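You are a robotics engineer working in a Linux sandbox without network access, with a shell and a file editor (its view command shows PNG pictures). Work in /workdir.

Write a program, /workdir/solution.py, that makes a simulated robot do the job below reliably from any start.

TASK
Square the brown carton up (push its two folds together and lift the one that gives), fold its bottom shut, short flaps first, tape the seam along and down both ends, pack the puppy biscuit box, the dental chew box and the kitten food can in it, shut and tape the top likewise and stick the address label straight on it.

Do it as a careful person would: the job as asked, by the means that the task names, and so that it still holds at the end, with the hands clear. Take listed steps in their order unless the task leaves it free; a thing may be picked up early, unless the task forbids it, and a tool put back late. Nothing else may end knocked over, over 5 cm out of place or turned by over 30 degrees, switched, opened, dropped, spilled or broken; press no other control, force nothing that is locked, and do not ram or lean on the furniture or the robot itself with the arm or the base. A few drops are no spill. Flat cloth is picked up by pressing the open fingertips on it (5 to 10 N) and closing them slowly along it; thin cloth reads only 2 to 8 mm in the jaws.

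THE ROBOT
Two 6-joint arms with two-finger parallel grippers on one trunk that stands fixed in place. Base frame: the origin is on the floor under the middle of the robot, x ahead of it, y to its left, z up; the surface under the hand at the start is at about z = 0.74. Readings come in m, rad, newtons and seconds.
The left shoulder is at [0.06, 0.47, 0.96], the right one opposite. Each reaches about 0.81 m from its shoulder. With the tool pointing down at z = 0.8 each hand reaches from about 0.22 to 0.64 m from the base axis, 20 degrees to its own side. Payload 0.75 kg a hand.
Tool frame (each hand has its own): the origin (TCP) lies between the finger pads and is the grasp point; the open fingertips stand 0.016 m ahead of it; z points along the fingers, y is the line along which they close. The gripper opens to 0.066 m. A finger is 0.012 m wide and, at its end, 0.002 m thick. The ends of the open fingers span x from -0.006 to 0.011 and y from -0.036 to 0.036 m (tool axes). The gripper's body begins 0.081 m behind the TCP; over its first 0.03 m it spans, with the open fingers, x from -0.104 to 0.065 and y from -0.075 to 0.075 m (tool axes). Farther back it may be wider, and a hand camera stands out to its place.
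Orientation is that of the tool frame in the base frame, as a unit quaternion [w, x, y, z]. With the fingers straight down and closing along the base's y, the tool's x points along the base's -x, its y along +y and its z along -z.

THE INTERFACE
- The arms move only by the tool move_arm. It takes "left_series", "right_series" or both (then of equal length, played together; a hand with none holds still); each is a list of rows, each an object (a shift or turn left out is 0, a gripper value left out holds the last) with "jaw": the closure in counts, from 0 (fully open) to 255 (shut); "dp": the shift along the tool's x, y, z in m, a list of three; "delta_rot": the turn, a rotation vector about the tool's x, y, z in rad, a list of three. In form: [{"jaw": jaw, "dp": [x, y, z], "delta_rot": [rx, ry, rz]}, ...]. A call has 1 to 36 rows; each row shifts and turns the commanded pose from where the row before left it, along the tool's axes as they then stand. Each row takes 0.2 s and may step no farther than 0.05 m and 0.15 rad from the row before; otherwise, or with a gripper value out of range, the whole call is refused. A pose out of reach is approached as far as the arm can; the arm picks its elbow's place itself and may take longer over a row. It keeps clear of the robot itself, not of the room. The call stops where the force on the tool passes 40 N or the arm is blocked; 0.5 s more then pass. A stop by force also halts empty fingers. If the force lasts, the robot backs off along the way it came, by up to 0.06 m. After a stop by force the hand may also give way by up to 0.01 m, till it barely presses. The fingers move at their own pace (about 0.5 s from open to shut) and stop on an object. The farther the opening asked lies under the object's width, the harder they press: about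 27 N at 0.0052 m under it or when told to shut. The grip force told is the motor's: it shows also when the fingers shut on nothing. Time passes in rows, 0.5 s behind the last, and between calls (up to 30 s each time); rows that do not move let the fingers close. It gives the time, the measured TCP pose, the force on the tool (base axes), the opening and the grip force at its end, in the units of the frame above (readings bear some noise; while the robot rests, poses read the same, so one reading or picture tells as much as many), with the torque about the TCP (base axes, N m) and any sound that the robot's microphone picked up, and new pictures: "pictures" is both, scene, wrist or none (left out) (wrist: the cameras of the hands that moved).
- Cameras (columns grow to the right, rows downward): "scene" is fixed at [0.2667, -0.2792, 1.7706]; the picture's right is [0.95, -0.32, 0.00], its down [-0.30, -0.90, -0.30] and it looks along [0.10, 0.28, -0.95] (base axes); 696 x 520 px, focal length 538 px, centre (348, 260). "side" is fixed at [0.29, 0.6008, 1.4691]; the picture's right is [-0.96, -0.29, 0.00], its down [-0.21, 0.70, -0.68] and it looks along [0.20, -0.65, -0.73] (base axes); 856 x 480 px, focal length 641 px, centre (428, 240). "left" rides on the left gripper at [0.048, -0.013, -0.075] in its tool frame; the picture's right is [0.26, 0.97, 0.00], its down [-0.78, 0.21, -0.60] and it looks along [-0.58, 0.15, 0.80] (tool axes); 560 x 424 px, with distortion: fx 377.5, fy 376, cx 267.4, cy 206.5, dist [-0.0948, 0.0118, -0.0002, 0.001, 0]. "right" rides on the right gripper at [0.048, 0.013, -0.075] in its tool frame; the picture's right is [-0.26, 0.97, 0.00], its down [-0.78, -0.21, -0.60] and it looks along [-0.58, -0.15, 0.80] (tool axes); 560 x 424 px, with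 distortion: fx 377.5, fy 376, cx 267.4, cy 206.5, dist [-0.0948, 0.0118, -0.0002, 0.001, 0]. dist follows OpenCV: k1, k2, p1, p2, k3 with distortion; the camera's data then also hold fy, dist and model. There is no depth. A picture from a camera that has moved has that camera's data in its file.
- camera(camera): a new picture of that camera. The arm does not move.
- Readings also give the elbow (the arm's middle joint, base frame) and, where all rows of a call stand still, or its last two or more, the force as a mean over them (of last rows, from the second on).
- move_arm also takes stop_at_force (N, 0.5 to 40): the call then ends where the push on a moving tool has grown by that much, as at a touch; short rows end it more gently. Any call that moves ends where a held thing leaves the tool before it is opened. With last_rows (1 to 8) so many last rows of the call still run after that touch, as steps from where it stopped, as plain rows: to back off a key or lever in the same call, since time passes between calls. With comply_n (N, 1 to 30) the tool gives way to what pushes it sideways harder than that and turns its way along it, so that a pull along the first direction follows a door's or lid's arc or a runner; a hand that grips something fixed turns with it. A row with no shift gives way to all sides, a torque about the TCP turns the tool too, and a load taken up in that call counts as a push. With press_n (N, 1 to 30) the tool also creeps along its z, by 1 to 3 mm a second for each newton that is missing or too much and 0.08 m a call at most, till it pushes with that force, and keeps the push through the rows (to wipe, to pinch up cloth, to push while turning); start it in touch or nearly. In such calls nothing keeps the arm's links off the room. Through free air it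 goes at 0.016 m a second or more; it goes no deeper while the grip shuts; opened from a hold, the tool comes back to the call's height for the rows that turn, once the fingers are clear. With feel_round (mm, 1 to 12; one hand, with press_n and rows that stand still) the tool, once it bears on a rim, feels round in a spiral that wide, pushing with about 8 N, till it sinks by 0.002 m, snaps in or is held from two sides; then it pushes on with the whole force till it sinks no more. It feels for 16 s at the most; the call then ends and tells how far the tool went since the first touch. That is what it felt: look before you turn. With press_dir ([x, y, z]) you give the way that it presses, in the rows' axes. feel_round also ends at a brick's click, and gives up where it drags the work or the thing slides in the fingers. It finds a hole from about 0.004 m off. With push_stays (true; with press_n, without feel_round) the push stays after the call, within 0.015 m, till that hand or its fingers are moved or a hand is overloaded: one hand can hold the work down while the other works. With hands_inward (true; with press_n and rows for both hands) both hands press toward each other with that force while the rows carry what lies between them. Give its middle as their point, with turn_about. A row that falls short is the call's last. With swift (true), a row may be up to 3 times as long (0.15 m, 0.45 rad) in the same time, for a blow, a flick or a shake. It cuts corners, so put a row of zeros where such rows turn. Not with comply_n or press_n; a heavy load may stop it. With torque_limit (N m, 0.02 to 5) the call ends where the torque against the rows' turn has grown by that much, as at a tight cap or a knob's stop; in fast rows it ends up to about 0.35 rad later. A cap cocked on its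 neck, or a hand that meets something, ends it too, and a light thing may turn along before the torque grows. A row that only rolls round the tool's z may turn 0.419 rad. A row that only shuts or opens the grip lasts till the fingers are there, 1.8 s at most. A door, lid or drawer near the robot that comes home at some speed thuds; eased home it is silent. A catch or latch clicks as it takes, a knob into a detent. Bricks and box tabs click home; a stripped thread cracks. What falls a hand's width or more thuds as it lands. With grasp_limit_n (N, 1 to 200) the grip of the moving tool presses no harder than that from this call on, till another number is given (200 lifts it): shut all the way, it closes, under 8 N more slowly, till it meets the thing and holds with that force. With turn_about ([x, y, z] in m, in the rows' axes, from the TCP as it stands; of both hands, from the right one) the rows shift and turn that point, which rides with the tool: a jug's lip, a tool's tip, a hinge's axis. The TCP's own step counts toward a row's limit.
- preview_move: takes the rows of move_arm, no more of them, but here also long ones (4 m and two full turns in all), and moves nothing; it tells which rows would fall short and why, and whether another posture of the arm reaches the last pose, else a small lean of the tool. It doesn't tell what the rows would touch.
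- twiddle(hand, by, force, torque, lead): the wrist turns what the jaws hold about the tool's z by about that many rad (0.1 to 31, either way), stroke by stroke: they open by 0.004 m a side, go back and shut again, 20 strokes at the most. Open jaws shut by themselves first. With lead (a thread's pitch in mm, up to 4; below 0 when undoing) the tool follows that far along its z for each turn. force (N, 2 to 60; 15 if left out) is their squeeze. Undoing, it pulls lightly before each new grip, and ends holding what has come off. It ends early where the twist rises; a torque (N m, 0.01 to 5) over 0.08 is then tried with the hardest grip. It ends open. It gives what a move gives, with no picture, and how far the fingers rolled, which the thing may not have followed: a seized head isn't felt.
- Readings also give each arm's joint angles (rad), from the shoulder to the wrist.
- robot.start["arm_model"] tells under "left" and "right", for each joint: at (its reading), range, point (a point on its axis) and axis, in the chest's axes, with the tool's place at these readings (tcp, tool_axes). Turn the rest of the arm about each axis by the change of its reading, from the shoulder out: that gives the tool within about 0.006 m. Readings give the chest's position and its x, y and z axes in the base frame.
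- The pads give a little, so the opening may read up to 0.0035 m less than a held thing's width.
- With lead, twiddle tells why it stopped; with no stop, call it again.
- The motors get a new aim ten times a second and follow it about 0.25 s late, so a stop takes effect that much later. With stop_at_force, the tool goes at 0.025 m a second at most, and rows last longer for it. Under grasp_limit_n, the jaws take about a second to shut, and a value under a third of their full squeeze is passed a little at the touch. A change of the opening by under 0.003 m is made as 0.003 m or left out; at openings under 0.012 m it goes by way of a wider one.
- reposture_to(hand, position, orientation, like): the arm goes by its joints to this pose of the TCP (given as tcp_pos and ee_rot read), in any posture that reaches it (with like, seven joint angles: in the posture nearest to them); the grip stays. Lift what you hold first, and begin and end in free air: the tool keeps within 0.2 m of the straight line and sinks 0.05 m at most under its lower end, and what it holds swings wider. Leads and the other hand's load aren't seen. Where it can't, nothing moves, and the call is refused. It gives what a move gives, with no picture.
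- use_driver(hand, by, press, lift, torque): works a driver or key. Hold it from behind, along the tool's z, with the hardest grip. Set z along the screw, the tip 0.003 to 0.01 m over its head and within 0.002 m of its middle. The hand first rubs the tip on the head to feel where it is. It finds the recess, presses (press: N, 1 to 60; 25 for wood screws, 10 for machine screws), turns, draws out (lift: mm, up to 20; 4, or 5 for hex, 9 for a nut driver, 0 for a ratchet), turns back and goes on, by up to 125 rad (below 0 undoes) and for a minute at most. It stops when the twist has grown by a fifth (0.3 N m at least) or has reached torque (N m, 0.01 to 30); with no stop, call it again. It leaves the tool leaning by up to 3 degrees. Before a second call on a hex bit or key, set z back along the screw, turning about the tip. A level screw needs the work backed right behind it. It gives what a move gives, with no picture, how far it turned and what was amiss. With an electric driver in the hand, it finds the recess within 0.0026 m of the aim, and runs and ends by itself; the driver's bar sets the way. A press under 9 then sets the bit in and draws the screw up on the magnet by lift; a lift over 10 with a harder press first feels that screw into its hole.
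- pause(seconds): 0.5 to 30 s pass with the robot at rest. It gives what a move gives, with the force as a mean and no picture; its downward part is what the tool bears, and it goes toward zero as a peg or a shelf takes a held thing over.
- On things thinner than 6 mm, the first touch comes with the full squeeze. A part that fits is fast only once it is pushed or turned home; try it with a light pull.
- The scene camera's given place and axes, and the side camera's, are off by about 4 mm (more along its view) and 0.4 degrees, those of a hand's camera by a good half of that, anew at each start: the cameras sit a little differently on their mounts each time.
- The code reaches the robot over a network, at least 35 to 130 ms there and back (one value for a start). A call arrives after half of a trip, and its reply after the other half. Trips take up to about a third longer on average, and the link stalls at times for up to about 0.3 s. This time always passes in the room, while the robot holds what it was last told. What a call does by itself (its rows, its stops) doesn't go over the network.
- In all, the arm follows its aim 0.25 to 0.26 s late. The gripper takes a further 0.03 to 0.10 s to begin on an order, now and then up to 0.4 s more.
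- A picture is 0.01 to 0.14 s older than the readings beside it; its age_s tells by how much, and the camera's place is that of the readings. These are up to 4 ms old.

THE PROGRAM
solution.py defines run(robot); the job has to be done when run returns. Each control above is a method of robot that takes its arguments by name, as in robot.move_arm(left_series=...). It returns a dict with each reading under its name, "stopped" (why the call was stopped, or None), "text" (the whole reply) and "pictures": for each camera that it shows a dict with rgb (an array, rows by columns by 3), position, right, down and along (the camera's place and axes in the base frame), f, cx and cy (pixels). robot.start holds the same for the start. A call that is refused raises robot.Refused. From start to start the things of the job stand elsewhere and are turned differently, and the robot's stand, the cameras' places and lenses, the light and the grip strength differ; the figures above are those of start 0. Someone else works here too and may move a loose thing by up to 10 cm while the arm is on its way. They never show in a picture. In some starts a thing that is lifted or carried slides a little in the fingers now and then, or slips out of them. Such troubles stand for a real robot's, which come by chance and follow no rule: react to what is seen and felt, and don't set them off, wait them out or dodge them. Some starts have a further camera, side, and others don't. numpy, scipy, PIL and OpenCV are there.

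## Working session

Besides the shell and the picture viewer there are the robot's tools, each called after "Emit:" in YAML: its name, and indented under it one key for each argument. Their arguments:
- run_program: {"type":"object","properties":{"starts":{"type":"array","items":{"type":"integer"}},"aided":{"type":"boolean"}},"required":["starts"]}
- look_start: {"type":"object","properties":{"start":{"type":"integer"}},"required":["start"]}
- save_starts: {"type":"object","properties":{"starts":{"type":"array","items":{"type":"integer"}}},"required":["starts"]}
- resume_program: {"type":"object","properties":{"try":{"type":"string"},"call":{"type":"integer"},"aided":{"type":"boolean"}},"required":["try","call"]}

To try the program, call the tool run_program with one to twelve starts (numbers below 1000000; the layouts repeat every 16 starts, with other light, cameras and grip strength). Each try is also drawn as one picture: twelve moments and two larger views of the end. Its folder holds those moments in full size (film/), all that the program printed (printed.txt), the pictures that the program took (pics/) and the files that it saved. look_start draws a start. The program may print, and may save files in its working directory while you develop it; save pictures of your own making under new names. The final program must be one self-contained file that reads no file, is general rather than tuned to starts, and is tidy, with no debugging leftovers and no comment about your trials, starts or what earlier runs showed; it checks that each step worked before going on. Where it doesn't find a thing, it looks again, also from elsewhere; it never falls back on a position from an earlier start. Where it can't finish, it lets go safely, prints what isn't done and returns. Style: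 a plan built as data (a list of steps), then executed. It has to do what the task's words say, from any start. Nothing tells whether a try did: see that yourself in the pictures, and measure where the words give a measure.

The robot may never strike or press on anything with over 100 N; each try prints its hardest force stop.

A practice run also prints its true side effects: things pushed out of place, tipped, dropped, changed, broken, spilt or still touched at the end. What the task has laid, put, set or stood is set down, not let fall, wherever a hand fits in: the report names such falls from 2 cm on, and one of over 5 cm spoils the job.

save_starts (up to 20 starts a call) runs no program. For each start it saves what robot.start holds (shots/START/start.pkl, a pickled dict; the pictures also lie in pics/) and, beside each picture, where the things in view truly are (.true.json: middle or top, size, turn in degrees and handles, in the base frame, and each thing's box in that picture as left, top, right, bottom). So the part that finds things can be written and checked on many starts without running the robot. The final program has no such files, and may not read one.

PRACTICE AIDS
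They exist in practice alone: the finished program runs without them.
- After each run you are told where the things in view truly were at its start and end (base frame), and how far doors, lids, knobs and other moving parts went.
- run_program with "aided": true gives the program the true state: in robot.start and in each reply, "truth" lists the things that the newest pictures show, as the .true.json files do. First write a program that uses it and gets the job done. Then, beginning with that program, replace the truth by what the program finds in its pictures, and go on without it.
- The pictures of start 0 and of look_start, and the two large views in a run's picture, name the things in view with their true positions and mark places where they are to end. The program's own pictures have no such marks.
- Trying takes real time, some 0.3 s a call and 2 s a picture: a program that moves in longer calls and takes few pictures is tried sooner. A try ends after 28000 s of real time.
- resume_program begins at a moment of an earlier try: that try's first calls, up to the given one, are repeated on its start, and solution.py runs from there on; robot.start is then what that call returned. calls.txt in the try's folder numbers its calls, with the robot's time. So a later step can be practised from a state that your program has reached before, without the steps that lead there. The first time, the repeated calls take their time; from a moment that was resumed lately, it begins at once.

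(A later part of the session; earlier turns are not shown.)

```bash
cd /workdir && cat src/c_eyes.py src/d_things.py
```

```text
# ---------------------------------------------------------------- the cameras

# Bounds of log(red / green), log(green / blue) and log(brightness), each against the picture's greys.
COLOURS = {"card": ((0.10, 0.60), (0.17, 1.20), (-1.8, 9)), "orange": ((0.31, 1.20), (0.50, 9), (-1.5, 9)),
           "red": ((0.62, 9), (-0.3, 0.45), (-2, 9)), "green": ((-9, -0.22), (-9, 9), (-2, 9)),
           "purple": ((-0.1, 9), (-9, -0.25), (-2, 9)), "white": ((-0.13, 0.13), (-0.15, 0.17), (0.2, 9)),
           "grey": ((-0.10, 0.10), (-0.12, 0.14), (-0.6, 0.3)), "dark": ((-0.2, 0.12), (-0.3, 0.15), (-9, -0.3)),
           "any": ((-9, 9), (-9, 9), (-9, 9))}


class View:
    """A picture with its camera: T is the camera's pose (right, down, along) in the base frame."""

    def __init__(self, camera, data):
        self.camera, self.rgb = camera, np.ascontiguousarray(data["rgb"], np.uint8)
        u, _, vt = np.linalg.svd(np.column_stack([data["right"], data["down"], data["along"]]))
        self.T = self.read_pose = pose(data["position"], u @ vt)
        self.f, self.c = vec(data["f"], data.get("fy", data["f"])), vec(data["cx"], data["cy"])
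        self.dist = np.asarray(data.get("dist", np.zeros(5)), float)
        self.clear = np.ones(self.rgb.shape[:2], np.uint8)
        self.joints, self.lag, self.maps = None, None, {}

    def project(self, pts):
        q = (pts - self.T[:3, 3]) @ self.T[:3, :3]
        n = q[..., :2] / np.maximum(q[..., 2:], 1e-3)
        r2 = np.minimum(n[..., :1] ** 2 + n[..., 1:] ** 2, 2.0)
        return n * (1 + self.dist[0] * r2 + self.dist[1] * r2 * r2) * self.f + self.c

    def rays(self, px):
        """Unit rays through pixels, in the camera's axes."""
        n = bent = (px - self.c) / self.f
        for _ in range(6):
            r2 = (n * n).sum(-1, keepdims=True)
            n = bent / (1 + self.dist[0] * r2 + self.dist[1] * r2 * r2)
        return unit(np.concatenate([n, np.ones_like(n[..., :1])], -1))

    def hide(self, pts, rim):
        """Mark where a convex piece of the robot blocks the picture, with a rim of some pixels."""
        pts = pts[(pts - self.T[:3, 3]) @ self.T[:3, 2] > 0.01]
        if len(pts) > 2:
            hull = cv2.convexHull(self.project(pts).astype(np.int32))
            cv2.fillConvexPoly(self.clear, hull, 0)
            cv2.polylines(self.clear, [hull], True, 0, 2 * rim)

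    def shows(self, colour, px):
        """How well a table of pixels shows a colour, or one of several joined by +, from 0 to 1."""
        if colour not in self.maps:
            r, g, b = np.log(cv2.blur(self.rgb, (3, 3)) + np.float32(8)).transpose(2, 0, 1)
            tones = np.stack([r - g, g - b, np.maximum(r, g)])
            some = tones[:, ::4, ::4][:, (self.clear[::4, ::4] > 0) & (g[::4, ::4] > math.log(70))]
            some = some[:, (np.abs(some[0]) < 0.12) & (np.abs(some[1] - 0.04) < 0.15)]
            tones -= (np.median(some, axis=1) if some.shape[1] > 200 else vec(0, 0.04, 5))[:, None, None]
            inside = [np.minimum.reduce([np.minimum(tone - low, high - tone) for tone, (low, high) in
                                         zip(tones, COLOURS[name])]) for name in colour.split("+")]
            self.maps[colour] = (255 * np.clip(0.5 + np.max(inside, axis=0) / 0.08, 0, 1)).astype(np.uint8)
        return sample(self.maps[colour], px) / np.float32(255)


def sample(image, px):
    """An image's values at a table of pixels; 0 outside it."""
    return cv2.remap(image, np.ascontiguousarray(px, np.float32), None, cv2.INTER_LINEAR)


class Eyes:
    """The cameras, and how they and the arms' joints truly stand against their readings."""

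    def __init__(self, robot):
        self.robot = robot
        start = {camera: View(camera, data) for camera, data in robot.link.start["pictures"].items()}
        self.fixed = [camera for camera in start if camera not in HANDS]
        self.mount = {hand: inv(robot.arm[hand].read_pose) @ start[hand].T for hand in HANDS}
        self.trim = {camera: np.eye(4) for camera in start}

    def shoot(self, camera):
        view = View(camera, self.robot.link.camera(camera=camera)["pictures"][camera])
        if camera in HANDS:
            arm = self.robot.arm[camera]
            view.joints, view.lag = arm.joints, arm.weight_lag(arm.joints)
        view.T = self.place(view)
        for hand, arm in self.robot.arm.items():
            if hand != camera:
                for part in arm_parts(hand, arm.true_joints, arm.width):
                    view.hide(skin([part], 0.05), 5)
            elif arm.width > OPEN - 0.003:
                for finger in np.split(fingers(arm.width), 2):
                    view.hide(apply(arm.pose, np.vstack([finger, finger + 0.004 * X])), 12)
        return view

    def place(self, view):
        """Where the camera truly was for a picture."""
        T = view.read_pose @ self.trim[view.camera]
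        if view.camera not in HANDS:
            return T
        error = self.robot.arm[view.camera].error(view.lag)
        return forward(view.camera, view.joints + error)[0] @ inv(forward(view.camera, view.joints)[0]) @ T

    def poses(self, hand, eye, target):
        """Tool poses, one for each roll, that show the target in the part of the picture above the fingers."""
        ahead = aim(target - eye, x=vec(0.01, -1, 0.02))
        return [pose(eye, ahead @ rz(roll) @ rx(rad(-11))) @ inv(self.mount[hand])
                for roll in rad(np.arange(0, 360, 15))]

    def calibrate(self, views):
        """Adjust the cameras' mounts and the joints so that the pictures agree. Returns the points that they show."""
        track, seen_in, rays = tracks(views)
        spread = np.concatenate([np.repeat([0.002, 0.004] if camera in HANDS else [0.005, 0.007], 3)
                                 for camera in self.trim] + [np.repeat([0.04, 0.6, 0.006], 6)] * 2)

        def misses(p, weight):
            for camera, twist in zip(self.trim, p.reshape(-1, 6)):
                self.trim[camera] = pose(twist[:3], rot(twist[3:]))
            for arm, values in zip(self.robot.arm.values(), p[-36:].reshape(2, 3, 6)):
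                arm.zero, arm.flex, arm.play = values
            T = np.array([self.place(view) for view in views])[seen_in]
            way, eye = np.einsum("nij,nj->ni", T[:, :3, :3], rays), T[:, :3, 3]
            across = (np.eye(3) - way[:, :, None] * way[:, None, :]) * weight[:, None, None]
            firsts = np.flatnonzero(np.diff(track, prepend=-1))
            points = np.linalg.solve(np.add.reduceat(across, firsts) + 1e-9 * np.eye(3),
                                     np.add.reduceat(across @ eye[..., None], firsts))[..., 0]
            local = np.einsum("nji,nj->ni", T[:, :3, :3], points[track] - eye)
            return 400 * np.cross(unit(local), rays)[:, :2], points, np.linalg.norm(local, axis=1)

        p, weight = np.zeros(len(spread)), np.ones(len(track))
        for scale in (30, 20, 12, 8, 5, 3, 2, 1.5, 1, 1):
            miss, _, depth = misses(p, weight)
            trust = 1 / (1 + (miss ** 2).sum(1) / scale ** 2)
            weight = (trust / np.maximum(depth, 0.1)) ** 2
            r = np.array([np.append(misses(q, weight)[0] * trust[:, None] * 2 / scale, q / spread)
                          for q in np.vstack([p, p + 1e-5 * np.eye(len(p))])])
            J = (r[1:] - r[0]) / 1e-5
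            p = p - np.linalg.solve(J @ J.T, J @ r[0])
        miss, points, _ = misses(p, weight)
        agreed = np.linalg.norm(miss, axis=1) < 1.5
        if agreed.sum() < 400:
            raise Failure("the pictures do not agree well enough to calibrate the arms")
        for view in views:
            view.T = self.place(view)
        for arm in self.robot.arm.values():
            arm.stay()
        return points[np.bincount(track, agreed) >= 3]


def tracks(views):
    """Features that several views show: for each sighting the feature's number, the view's number and the ray."""
    sift, features = cv2.SIFT_create(1200, contrastThreshold=0.02), []
    for view in views:
        marks, looks = sift.detectAndCompute(cv2.cvtColor(view.rgb, cv2.COLOR_RGB2GRAY), view.clear)
        if len(marks) < 10:
            raise Failure("a camera shows nothing")
        features.append((view.rays(np.array([mark.pt for mark in marks])), np.sqrt(looks / looks.sum(1)[:, None])))
    parent = {}

    def root(sighting):
        while parent.setdefault(sighting, sighting) != sighting:
            sighting = parent[sighting]
        return sighting

    for (i, (rays_i, looks_i)), (j, (rays_j, looks_j)) in itertools.combinations(enumerate(features), 2):
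        like = looks_i @ looks_j.T
        own, best = np.arange(len(like)), like.argmax(1)
        first, mutual = like[own, best], like.argmax(0)[best] == own
        like[own, best] = 0
        own = own[mutual & (1 - first < 0.64 * (1 - like.max(1)))]
        if len(own) < 12:
            continue
        flat = [rays[:, :2] / rays[:, 2:] for rays in (rays_i[own], rays_j[best[own]])]
        fitting = cv2.findEssentialMat(*flat, np.eye(3), cv2.RANSAC, 0.999, 1 / 400)[1]
        if fitting is not None and fitting.sum() >= 12:
            for k in own[fitting.ravel() > 0]:
                parent[root((i, k))] = root((j, best[k]))
    groups = {}
    for sighting in list(parent):
        groups.setdefault(root(sighting), []).append(sighting)
    groups = [group for group in groups.values() if len({i for i, _ in group}) == len(group)]
    if len(groups) < 100:
        raise Failure("the pictures have too little in common to calibrate the arms")
    sightings = [(n, i, features[i][0][k]) for n, group in enumerate(groups) for i, k in group]
    return (np.array(column) for column in zip(*sightings))


# ---------------------------------------------------------------- the things and how they are found

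LONG, WIDE, HIGH, FLAP, BOARD = 0.24, 0.17, 0.101, 0.086, 0.004
SHORT_HINGE, LONG_HINGE = 0.047, 0.051
TAPE_WIDTH, TAPE_TAIL = 0.048, 0.045
ROLLER, ROLLER_RADIUS = vec(0.238, -0.031, 0), 0.0125
LABEL_LENGTH, LABEL_WIDTH, FEEDER_HEIGHT = 0.114, 0.076, 0.075
CHANCE = 0.2


class Thing:
    """A rigid thing that stands at the state x, y, yaw. It looks the same after each period of yaw."""

    def __init__(self, name, parts, period, sure=0.4):
        self.name, self.own, self.period, self.sure = name, parts, period, sure
        self.state, self.lift, self.spread = None, 0.0, vec(0.008, 0.008, 0.1 if period else 0)

    def shape(self, state):
        return placed(shifted(spot(*state[:3]), self.lift * Z), self.own)

    def variants(self, state):
        """Other states worth a try, too far off to be reached by small changes."""
        return []

    @property
    def parts(self):
        return [] if self.state is None else self.shape(self.state)

    @property
    def frame(self):
        return spot(*self.state[:3])

    def move_to(self, T):
        self.state[:3] = T[0, 3], T[1, 3], math.atan2(T[1, 0], T[0, 0])


class Good(Thing):
    def __init__(self, name, size, colour, mass):
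        (x, y, z), self.size, self.mass = vec(*size) / 2, vec(*size), mass
        if x == y:
            super().__init__(name, [drum(0, 0, x, (0, 1.3 * z), colour), drum(0, 0, x, (1.3 * z, 2 * z))], 0, 0.3)
        else:
            super().__init__(name, [block((-x, x), (-y, y), (0, 2 * z), colour)], math.pi)


class Carton(Thing):
    """The state is x, y, yaw, the angle between its walls and the angles of the upper flaps.

    Walls and flaps are counted round from the +x end, so the even ones are the short ones.
    """

    def __init__(self):
        super().__init__("brown carton", None, 2 * math.pi)
        self.stance, self.loose, self.taped = "lying", (), False
        self.spread = vec(0.008, 0.008, 0.06, 0, 0, 0, 0, 0)

    @property
    def middle(self):
        """The height of the middle of the walls while it stands."""
        return LONG_HINGE + (FLAP if self.stance == "on flaps" else BOARD / 2)

    @property
    def top(self):
        """The height of its shut top."""
        return self.middle + LONG_HINGE + BOARD / 2

    def body(self, state):
        if self.stance != "lying":
            return shifted(spot(*state[:3]), self.middle * Z)
        return spot(*state[:3]) @ pose(R=rx(math.pi / 2)) @ pose(WIDE / 2 * rz(state[3])[:, 0] + BOARD * Y)

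    def shape(self, state):
        a, b = LONG / 2 * X, WIDE / 2 * rz(state[3])[:, 0]
        lower, parts = math.pi / 2 if self.stance == "on bottom" else 0, []
        for k, (centre, along) in enumerate(((a, b), (b, -a), (-a, -b), (-b, a))):
            half = np.linalg.norm(along)
            wall = pose(centre, rz(math.atan2(along[1], along[0]))) @ pose(-BOARD / 2 * Y)
            parts.append(Part(wall, vec(half, BOARD / 2, HIGH / 2), "card", False))
            for up, angle in ((1, state[4 + k]), (-1, lower)):
                hinge = wall @ pose(up * (LONG_HINGE if k % 2 else SHORT_HINGE) * Z, rx(-up * angle))
                parts.append(Part(hinge @ pose(up * FLAP / 2 * Z), vec(half - 0.003, BOARD / 2, FLAP / 2), "card", False))
        return placed(self.body(state), parts)

    def variants(self, state):
        return [[np.where(np.arange(8) == k, rad(angle), state) for angle in angles] for k, angles in self.loose]


def gun():
    return Thing("tape gun", placed(pose(0.029 * Z), [
        block((-0.055, 0.072), (-0.011, 0.011), (-0.014, 0.014), "red"),
        drum(0.132, 0.030, 0.054, (-0.024, 0.024), "orange"), drum(0.132, 0.030, 0.037, (-0.024, 0.026), "red"),
        drum(ROLLER[0], ROLLER[1], ROLLER_RADIUS, (-0.025, 0.025), "dark")]), 2 * math.pi, 0.35)


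def label():
    x, y = LABEL_LENGTH / 2, LABEL_WIDTH / 2
    return Thing("address label", [block((-x, x), (-y, y), (FEEDER_HEIGHT, FEEDER_HEIGHT + 0.0005), "white"),
                                   block((-0.033, 0.085), (-0.06, 0.06), (0, FEEDER_HEIGHT), "dark")], 2 * math.pi, 0.3)


def outline(solid, eye):
    """Points along the parts' edges: the part's number, and the point and the edge's direction in its frame."""
    step, found = np.clip(solid.half.max() / 12, 0.004, 0.009), []
    for k, half in enumerate(solid.half):
        edges = []
        if solid.round[k]:
            angles = np.linspace(0, 2 * math.pi, math.ceil(2 * math.pi * half[0] / step), endpoint=False)
            ring = np.column_stack([np.cos(angles), np.sin(angles), 0 * angles])
            edges += [((ring + up * Z) * half, np.cross(Z, ring)) for up in (-1, 1)]
            x, y, _ = apply(inv(solid.T[k]), eye)
            flank = math.acos(min(1, half[0] / math.hypot(x, y)))
            lines = [(2, rz(math.atan2(y, x) + side * flank)[:, 0]) for side in (-1, 1)]
        else:
            lines = [(axis, np.roll(vec(0, u, v), axis)) for axis in range(3) for u in (-1, 1) for v in (-1, 1)]
        for axis, corner in lines:
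            count, way = int(2 * half[axis] / step), np.eye(3)[axis]
            marks = (2 * np.arange(count)[:, None] + 1) / max(count, 1) - 1
            edges.append(((corner + marks * way) * half, np.tile(way, (count, 1))))
        points, ways = (np.vstack(column) for column in zip(*edges))
        found.append((np.full(len(points), k), points, ways))
    return (np.concatenate(column) for column in zip(*found))


def evidence(view, solids, others, reach):
    """For each edge point of solids[0] in sight: how much the picture looks like that edge at each pixel across it,
    and by how many pixels the edge moves across in the further solids."""
    solid, eye = solids[0], view.T[:3, 3]
    part, local, way = outline(solid, eye)
    points = np.einsum("nij,nj->ni", solid.T[part, :3, :3], local) + solid.T[part, :3, 3]
    px, far = view.project(points), np.linalg.norm(points - eye, axis=1)
    along = view.project(points + 0.001 * np.einsum("nij,nj->ni", solid.T[part, :3, :3], way)) - px
    keep = (sample(view.clear, px[None])[0] > 0) & ((points - eye) @ view.T[:3, 2] > 0.02)
    keep &= np.linalg.norm(along, axis=1) * far > 0.0003 * view.f[0]
    for blocker in [solid] + others:
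        keep[keep] = blocker.entries(eye, unit(points[keep] - eye)).min(0) > far[keep] - 0.0006
    if keep.sum() < 4:
        return None
    part, local, px, along = part[keep], local[keep], px[keep], unit(along[keep])
    across = along @ np.array([[0, 1], [-1, 0]])
    moves = [((view.project(np.einsum("nij,nj->ni", s.T[part, :3, :3], local) + s.T[part, :3, 3]) - px) * across).sum(1)
             for s in solids]
    line = px[:, None] + np.arange(-reach - 3, reach + 4)[:, None] * across[:, None]
    tone = np.log(sum(sample(view.rgb, line + shift * along[:, None]).astype(np.float32) for shift in (-1.5, 0, 1.5)) + 60)
    step = np.linalg.norm(tone[:, 4:-2] - tone[:, 2:-4], axis=2) + 1e-6
    peak = maximum_filter1d(step, 5)
    value = step ** 2 / (peak ** 2 + 0.1 ** 2)
    shown = {colour: view.shows(colour, line) for colour in set(solid.colour)}
    for side, window in ((-1, slice(0, -6)), (1, slice(6, None))):
        entries = solid.entries(eye, view.rays(px + 3 * side * across) @ view.T[:3, :3].T)
        beside = np.where(np.isfinite(entries.min(0)), solid.colour[entries.argmin(0)], "")
        for colour, shows in shown.items():
            inside, outside = beside == colour, (beside == "") & (solid.colour[part] == colour) & (colour != "any")
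            value[inside] *= 0.2 + 0.8 * shows[inside, window]
            value[outside] *= 1 - 0.6 * shows[outside, window]
    clear = sample(view.clear, line) > 0
    value[~(clear[:, :-6] & clear[:, 6:])] = CHANCE
    return value, np.array(moves).T[:, 1:]


def agreement(shape, state, views, others):
    """By how much the pictures show a shape's edges better than chance, summed, and how well on average."""
    found = [evidence(view, [Solid(shape(state))], others, 2) for view in views]
    values = np.concatenate([value.max(1) for value, _ in filter(None, found)] + [np.zeros(10)])
    return (values - 1.5 * CHANCE).sum(), values.mean()


def fit(shape, start, spread, views, others, levels=((1, 2.5), (0.4, 1.3), (0.15, 0.8))):
    """The state near the start at which the shape's edges lie best on those of the pictures."""
    state, free, random = start.copy(), np.flatnonzero(spread), np.random.default_rng(0)
    for width, blur in levels:
        solids = [Solid(shape(state + 0.02 * change)) for change in np.vstack([0 * spread, np.diag(spread)[free]])]
        reach = round(4 + 36 * width)
        found = list(filter(None, (evidence(view, solids, others, reach) for view in views)))
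        if not found:
            break
        value, moves = (np.vstack(column) for column in zip(*found))
        value = gaussian_filter1d(value, blur, mode="nearest") * math.sqrt(blur) - CHANCE
        rows = np.tile(np.arange(len(value), dtype=np.float32), (120, 1))
        moves, best, gone = (moves / 0.02).astype(np.float32), np.zeros(len(free)), (state - start)[free] / spread[free]
        for size in width * np.geomspace(1.5, 0.08, 6 + 2 * len(free)):
            tries = best + size * random.normal(size=(120, len(free))) * (random.random((120, len(free))) < 0.5)
            tries[0] = best
            score = cv2.remap(value, tries.astype(np.float32) @ moves.T + reach, rows, cv2.INTER_LINEAR).sum(1)
            best = tries[np.argmax(score - 0.5 * ((tries + gone) ** 2).sum(1))]
        state[free] += best * spread[free]
    return state


def coloured_points(parts, count):
    """Points within the coloured parts, by colour."""
    parts = [part for part in parts if part.colour not in ("any", "dark")]
    random, areas = np.random.default_rng(0), np.array([np.sort(part.half)[1:].prod() for part in parts])
    points = {}
    for k in random.choice(len(parts), count, p=areas / areas.sum()):
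        local = random.uniform(-1, 1, 3) * parts[k].half * (0.7 if parts[k].round else 0.95)
        points.setdefault(str(parts[k].colour), []).append(apply(parts[k].T, local))
    return {colour: np.array(some) for colour, some in points.items()}


def showing(views, colour, points):
    """For each row of a table of points, the share of them that the pictures show in a colour."""
    shown, seen = np.zeros((2, len(points)))
    for view in views:
        px = view.project(points)
        clear = sample(view.clear, px) * ((points - view.T[:3, 3]) @ view.T[:3, 2] > 0.02)
        shown, seen = shown + (view.shows(colour, px) * clear).sum(1), seen + clear.sum(1)
    return shown / (seen + 0.25 * points.shape[1])


def likely_states(thing, state, views, reach, turn):
    """A few states within a reach and a turn of a state, at which the pictures show the thing's colours."""
    own = coloured_points(placed(inv(spot(*state[:3])), thing.shape(state)), 60)
    places = np.array(list(itertools.product(*(np.arange(c - r, c + r, 0.012) for c, r in zip(state, reach)), [TABLE])))
    span = min(2 * turn, thing.period)
    yaws = state[2] + span * np.linspace(-0.5, 0.5, math.ceil(span / 0.3) + 1)

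    def colours(where, yaw, some=None):
        return sum(len(points) * showing(views, colour.replace("+white", ""),
                                         where[:, None] + points[:some] @ rz(yaw).T) for colour, points in own.items())

    rough = np.max([colours(places, yaw, 12) for yaw in yaws[::2]], axis=0)
    places = places[np.argsort(-rough)[:150]]
    scores, states = np.array([colours(places, yaw) for yaw in yaws]), []
    for _ in range(4):
        k, n = np.unravel_index(scores.argmax(), scores.shape)
        states.append(np.concatenate([places[n, :2], [yaws[k]], state[3:]]))
        scores[max(k - 1, 0):k + 2, np.linalg.norm(places - places[n], axis=1) < 0.02] = -1
    return states


def best_views(views, parts, count=5):
    """The pictures that show the most of some parts."""
    points = skin(parts, 0.03)

    def shown(view):
        depth = (points - view.T[:3, 3]) @ view.T[:3, 2]
        return (sample(view.clear, view.project(points)[None])[0] * (depth > 0.02) / np.maximum(depth, 0.3)).sum()

    return sorted(views, key=shown, reverse=True)[:count]


def refine(thing, state, views, others):
    """The thing's best state near a state, how strongly the pictures speak for it and how well it fits."""
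    views = best_views(views, thing.shape(state))
    if thing.variants(state):
        state = fit(thing.shape, state, thing.spread, views, others, ((1, 2.5), (0.3, 1.0)))
        for k in range(len(thing.variants(state))):
            state = max([state] + thing.variants(state)[k], key=lambda s: agreement(thing.shape, s, views, others))
    state = fit(thing.shape, state, thing.spread, views, others)
    return (state, *agreement(thing.shape, state, views, others))


def locate(thing, views, others, near=None, reach=(0.12, 0.12), turn=0.6):
    """Find a thing where it is believed to be, or else round there or round near. Returns whether it was found."""
    others = [Solid(others)] if others else []
    found = [] if near is not None else [refine(thing, thing.state, views, others)]
    if not found or found[0][2] < thing.sure + 0.12:
        states = likely_states(thing, thing.state if near is None else near, views, reach, turn)
        found += [refine(thing, state, views, others) for state in states]
    state, _, quality = max(found, key=lambda result: result[1])
    if quality >= thing.sure:
        thing.state = state
    return quality >= thing.sure


def table_edge(views):
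    """How far ahead the table's grey top begins, behind its wooden rim."""
    xs = np.arange(0.17, 0.34, 0.003)
    lines = np.array([[(x, y, TABLE) for y in np.linspace(-0.45, 0.3, 60)] for x in xs])
    return xs[np.argmax(showing(views, "grey", lines + 0.006 * X) * showing(views, "card", lines - 0.005 * X))]
```

```bash
cd /workdir && cat dev/hooks.py dev/s1.py dev/off.py dev/t1.py; cat mk.sh show.sh last.sh mont.py
```

```text
# ======== development hooks
import pickle, builtins, time, zlib
np.set_printoptions(suppress=True, precision=3, linewidth=220)
_log = open('log.txt', 'w')
def print(*a, **k):
    builtins.print(*a, file=_log, **k); _log.flush()
class Link:
    def __init__(s, robot, n=0): s._r = robot; s.start = robot.start; s.n = n; s.Refused = robot.Refused; s.last = robot.start; s.truth = {}; s.t = 0
    def __getattr__(s, name):
        f = getattr(s._r, name)
        def call(**k):
            r = f(**k); s.n += 1; s.t = r.get('time', s.t)
            if name != 'camera': s.truth = {}
            s.truth.update({t['name']: t for t in r.get('truth', [])})
            for l in r['text'].split('\n'):
                if name != 'camera' and ':' in l and not any(w in l.split(':')[0] for w in ('time','tcp_pos','ee_rot','wrist_force','moment','width','finger_force','joint angles','elbow','chest','allow a turn','stops so far','mean force','truth')): print('   TXT', s.n, l[:150])
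            return r
        return call
SURVEY = [
    {"left": ((0.33, 0.20, 1.12), (0.42, 0.15, 0.76), 0), "right": ((0.35, -0.45, 1.12), (0.47, -0.48, 0.76), 0)},
    {"left": ((0.45, 0.30, 1.10), (0.40, 0.05, 0.76), 90), "right": ((0.48, -0.40, 1.10), (0.42, -0.15, 0.76), -90)},
    {"left": ((0.28, 0.35, 1.05), (0.58, 0.10, 0.80), 0), "right": ((0.28, -0.13, 1.08), (0.55, 0.05, 0.78), 0)},
    {"left": ((0.25, 0.05, 1.10), (0.48, -0.15, 0.76), -45), "right": ((0.30, -0.38, 1.10), (0.70, -0.15, 0.85), 60)},
    {"left": ((0.30, 0.08, 1.15), (0.70, 0.00, 0.85), 45), "right": ((0.25, -0.28, 1.15), (0.45, -0.22, 0.76), -45)},
    {"left": ((0.48, 0.14, 1.12), (0.35, 0.08, 0.76), -90), "right": ((0.42, -0.22, 1.12), (0.47, -0.48, 0.76), 90)},
    {"left": ((0.42, 0.22, 1.20), (0.48, -0.15, 0.76), 0), "right": ((0.48, -0.22, 1.12), (0.35, -0.22, 0.76), 150)},
    {"left": ((0.22, 0.25, 1.15), (0.45, -0.05, 0.78), 0), "right": ((0.24, -0.48, 1.15), (0.48, -0.12, 0.78), 0)},
]
UNKNOWN = [block((0.175, 1.2), (-1, 1), (0.7, 0.88)), block((0.64, 1.2), (-1, 1), (0.7, 1.2))]
def viewpoint(eyes, hand, eye, target, roll):
    best = []
    for k, T in enumerate(eyes.poses(hand, vec(*eye), vec(*target))):
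        q = posture(hand, T)
        if q is None or slack(q) < 0.15: continue
        if Solid(STAND + UNKNOWN).distances(np.vstack(eyes.robot.arm[hand].skin(q, OPEN))).min() < 0.02: continue
        best.append((abs(wrap(rad(15 * k - roll))), k, T))
    return min(best)[2]
def run(link):
    link = Link(link); r = Robot(link); e = Eyes(r); views = []; truth = {}
    for h in HANDS: r.anchor(h)
    for s in SURVEY:
        r.travel(STAND + UNKNOWN, {h: viewpoint(e, h, *s[h]) for h in HANDS})
        views += [e.shoot(h) for h in HANDS]; truth.update(link.truth)
        print(link.n, link.t, [(1000 * a.miss).round() for a in r.arm.values()], r.left.q.round(1), r.right.q.round(1))
    views += [e.shoot(c) for c in e.fixed]; truth.update(link.truth)
    pickle.dump(dict(views=[v.__dict__ for v in views], truth=truth, start={k: v for k, v in link.start.items() if k != 'truth'}), open('views.pkl', 'wb'))
import glob,pickle,sys,time,json
for f in sorted(glob.glob('/workdir/src/*.py')): exec(compile(open(f).read(),f,'exec'))
np.set_printoptions(suppress=True,precision=3,linewidth=220)
class Fake:
    class Refused(Exception): pass
    def __init__(s,start): s.start=start
def view_of(d):
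    v=View.__new__(View); v.__dict__.update(d); v.maps={}; return v
class Mock:
    "kinematic stand-in for the robot"
    class Refused(Exception): pass
    def __init__(s,n):
        s.start=pickle.load(open(f'/workdir/shots/{n}/start.pkl','rb')); s.t=0; s.n=0; s.truth={}
        s.T={h:Arm(h,s.start).read_pose for h in HANDS}; s.w={h:OPEN for h in HANDS}; s.q={h:Arm(h,s.start).joints for h in HANDS}; s.A={h:Arm(h,s.start) for h in HANDS}
    def reading(s):
        r=dict(time=round(s.t,1),stopped=None,text='',pictures={}); s.n+=1
        for h in HANDS:
            q=posture(h,s.T[h]); q=s.q[h] if q is None else q-s.A[h].weight_lag(q); s.q[h]=q; T=forward(h,q)[0]; x,y,z,w=Rotation.from_matrix(T[:3,:3]).as_quat()
            r.update({h+'_tcp_pos':T[:3,3].tolist(),h+'_ee_rot':[w,x,y,z],h+'_joint angles':np.insert(q*MIRROR[h],2,0).tolist(),h+'_wrist_force':[0,0,0],h+'_width':s.w[h]})
        return r
    def move_arm(s,left_series,right_series):
        assert 1<=len(left_series)==len(right_series)<=36
        for h,rows in zip(HANDS,(left_series,right_series)):
            for r in rows:
                json.dumps(r); assert np.linalg.norm(r['dp'])<=0.05 and np.linalg.norm(r['delta_rot'])<=0.15 and 0<=r['jaw']<=255
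                s.T[h]=s.T[h]@pose(r['dp'],rot(r['delta_rot'])); s.w[h]=OPEN*(1-r['jaw']/255)
        s.t+=0.2*len(left_series)+0.65; return s.reading()
    def reposture_to(s,hand,position,orientation,like):
        w,x,y,z=orientation; s.T[hand]=pose(position,Rotation.from_quat([x,y,z,w]).as_matrix()); s.t+=1; return s.reading()
    def camera(s,camera): s.n+=1; s.t+=0.1; return dict(text='',pictures={camera:s.start['pictures'][camera]})
def survey_of(run):
    d=pickle.load(open(f'/workdir/runs/{run}/views.pkl','rb')); r=Robot(Fake(d['start'])); e=Eyes(r); V=[view_of(v) for v in d['views']]
    for v in V:
        if v.camera in HANDS:
            for f in np.split(fingers(OPEN),2): v.hide(apply(v.T@inv(e.mount[v.camera]),np.vstack([f,f+0.004*X])),12)
    return r,e,V,d['truth']

def draw(v,parts,box=None,size=(420,320),others=()):
    im=v.rgb[...,::-1].copy(); S=Solid(parts); k,p,d=outline(S,v.T[:3,3]); P=np.einsum('nij,nj->ni',S.T[k,:3,:3],p)+S.T[k,:3,3]
    e=v.T[:3,3]; ok=Solid(parts+list(others)).entries(e,unit(P-e)).min(0)>np.linalg.norm(P-e,axis=1)-0.0006; px=v.project(P[ok])
    lo,hi=px.min(0)-20,px.max(0)+20; lo=np.maximum(lo,0); hi=np.minimum(hi,im.shape[1::-1]); s=min(np.array(size)/np.maximum(hi-lo,30))
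    im=cv2.warpAffine(im,np.array([[s,0,-lo[0]*s],[0,s,-lo[1]*s]]),size)
    for q in (px-lo)*s: cv2.circle(im,(int(round(q[0])),int(round(q[1]))),1,(255,255,0),-1)
    return im
def sheet(ims,cols,f='/workdir/v/m.png'):
    ims=list(ims); ims+=[ims[0]*0]*(-len(ims)%cols); cv2.imwrite(f,np.vstack([np.hstack(ims[i:i+cols]) for i in range(0,len(ims),cols)]))
exec(open('/workdir/dev/off.py').read())
ims=[]
for n in (1,2,4,12):
    V,T,P=pickle.load(open(f'/tmp/cal{n}.pkl','rb')); V=[view_of(v) for v in V]
    c=Carton(); G=[Good('puppy biscuit box',(0.105,0.052,0.038),'orange+white',0.1),Good('dental chew box',(0.08,0.045,0.032),'green+white',0.1),Good('kitten food can',(0.056,0.056,0.038),'purple+white',0.1)]
    jobs=[(c,vec(0.43,-0.1,rad(90),rad(178),0,0,0,0),(0.15,0.2),0.6),(gun(),vec(0.38,-0.45,0),(0.15,0.2),0.8),(label(),vec(0.55,0.12,0),(0.12,0.2),0.6)]+[(g,vec(0.42,0.12,0),(0.2,0.25),4) for g in G]
    print(n,'edge',table_edge(V))
    for th,near,reach,turn in jobs:
        t=time.time(); ok=locate(th,V,[],near,reach,turn); t=time.time()-t
        if not ok: print('  ',th.name,'NOT FOUND'); continue
        tr=T[th.name if th.name!='tape gun' else 'red tape gun']; c0=vec(*(tr['handles'][0] if 'gun' in th.name else tr['centre'])[:2]); y0=rad(tr['yaw']+(90 if 'label' in th.name else 0))
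        bv=best_views(V,th.parts)
        print(f'   {th.name:18s} err',(1000*(th.state[:2]-c0)).round(1),round(deg(wrap(th.state[2]-y0,math.pi)),1),'q',np.round(agreement(th.shape,th.state,bv,[]),2),[round(agreement(th.shape,th.state,[v],[])[1],2).item() for v in bv],f'{t:.1f}s')
        if n==2 or (n==12 and th.name[0] in 'tba'): ims+=[draw(v,th.parts,size=(350,280)) for v in bv[:2 if n==2 else 1]]
sheet(ims,4)
#!/bin/sh
# mk.sh exp [run call]
cd /workdir; cat old/src0/[a-w]_*.py > solution.py
python3 - "$2" "$3" >> solution.py <<'PY'
import sys,pickle,glob,base64
if sys.argv[1]:
    g=sys.argv[1]; g=g if '_' in g else '%03d_*'%int(g)
    d=pickle.load(open(glob.glob('runs/'+g)[0]+'/state.pkl','rb'))
    e=[e for e in d if e[0]<=int(sys.argv[2])][-1]
    print('import pickle,base64; STATE0=pickle.loads(base64.b64decode(%r)); N0=%s'%(base64.b64encode(pickle.dumps(e[1])),sys.argv[2]))
else: print('STATE0=None; N0=0')
PY
cat exp/grip.py exp/ylib.py exp/$1.py >> solution.py; python3 -m py_compile solution.py
#!/bin/sh
# show.sh n cols scale [crop] : log and last n pictures of the last run
cd /workdir; d=$(./last.sh); cat $d/log.txt; rm -f v/m.png
[ "$1" -gt 0 ] && ./mont.py v/m.png $2 $3 $(ls $d/pics/*.png | grep -v /000_ | tail -$1 | sed "/side/s/\$/$4/") 2>/dev/null; true
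#!/bin/sh
ls -d /workdir/runs/* | sort | tail -1
#!/usr/bin/env python3
"""mont.py out.png cols scale files... : labelled contact sheet"""
import sys,os
from PIL import Image, ImageDraw
out,cols,sc=sys.argv[1],int(sys.argv[2]),float(sys.argv[3]); fs=sys.argv[4:]
ims=[]
for f in fs:
    crop=None
    if '@' in f: f,c=f.split('@'); crop=tuple(map(int,c.split(',')))
    im=Image.open(f).convert('RGB')
    if crop: im=im.crop(crop)
    im=im.resize((int(im.width*sc),int(im.height*sc)),Image.LANCZOS)
    d=ImageDraw.Draw(im); d.rectangle((0,0,150,12),fill='black'); d.text((2,0),f.split('/')[-3][-9:]+' '+os.path.basename(f)[:-4] if f.count('/')>1 else os.path.basename(f),fill='yellow'); ims.append(im)
w=max(i.width for i in ims); h=max(i.height for i in ims); rows=(len(ims)+cols-1)//cols
W=Image.new('RGB',(w*cols,h*rows))
for k,i in enumerate(ims): W.paste(i,((k%cols)*w,(k//cols)*h))
W.save(out)
```

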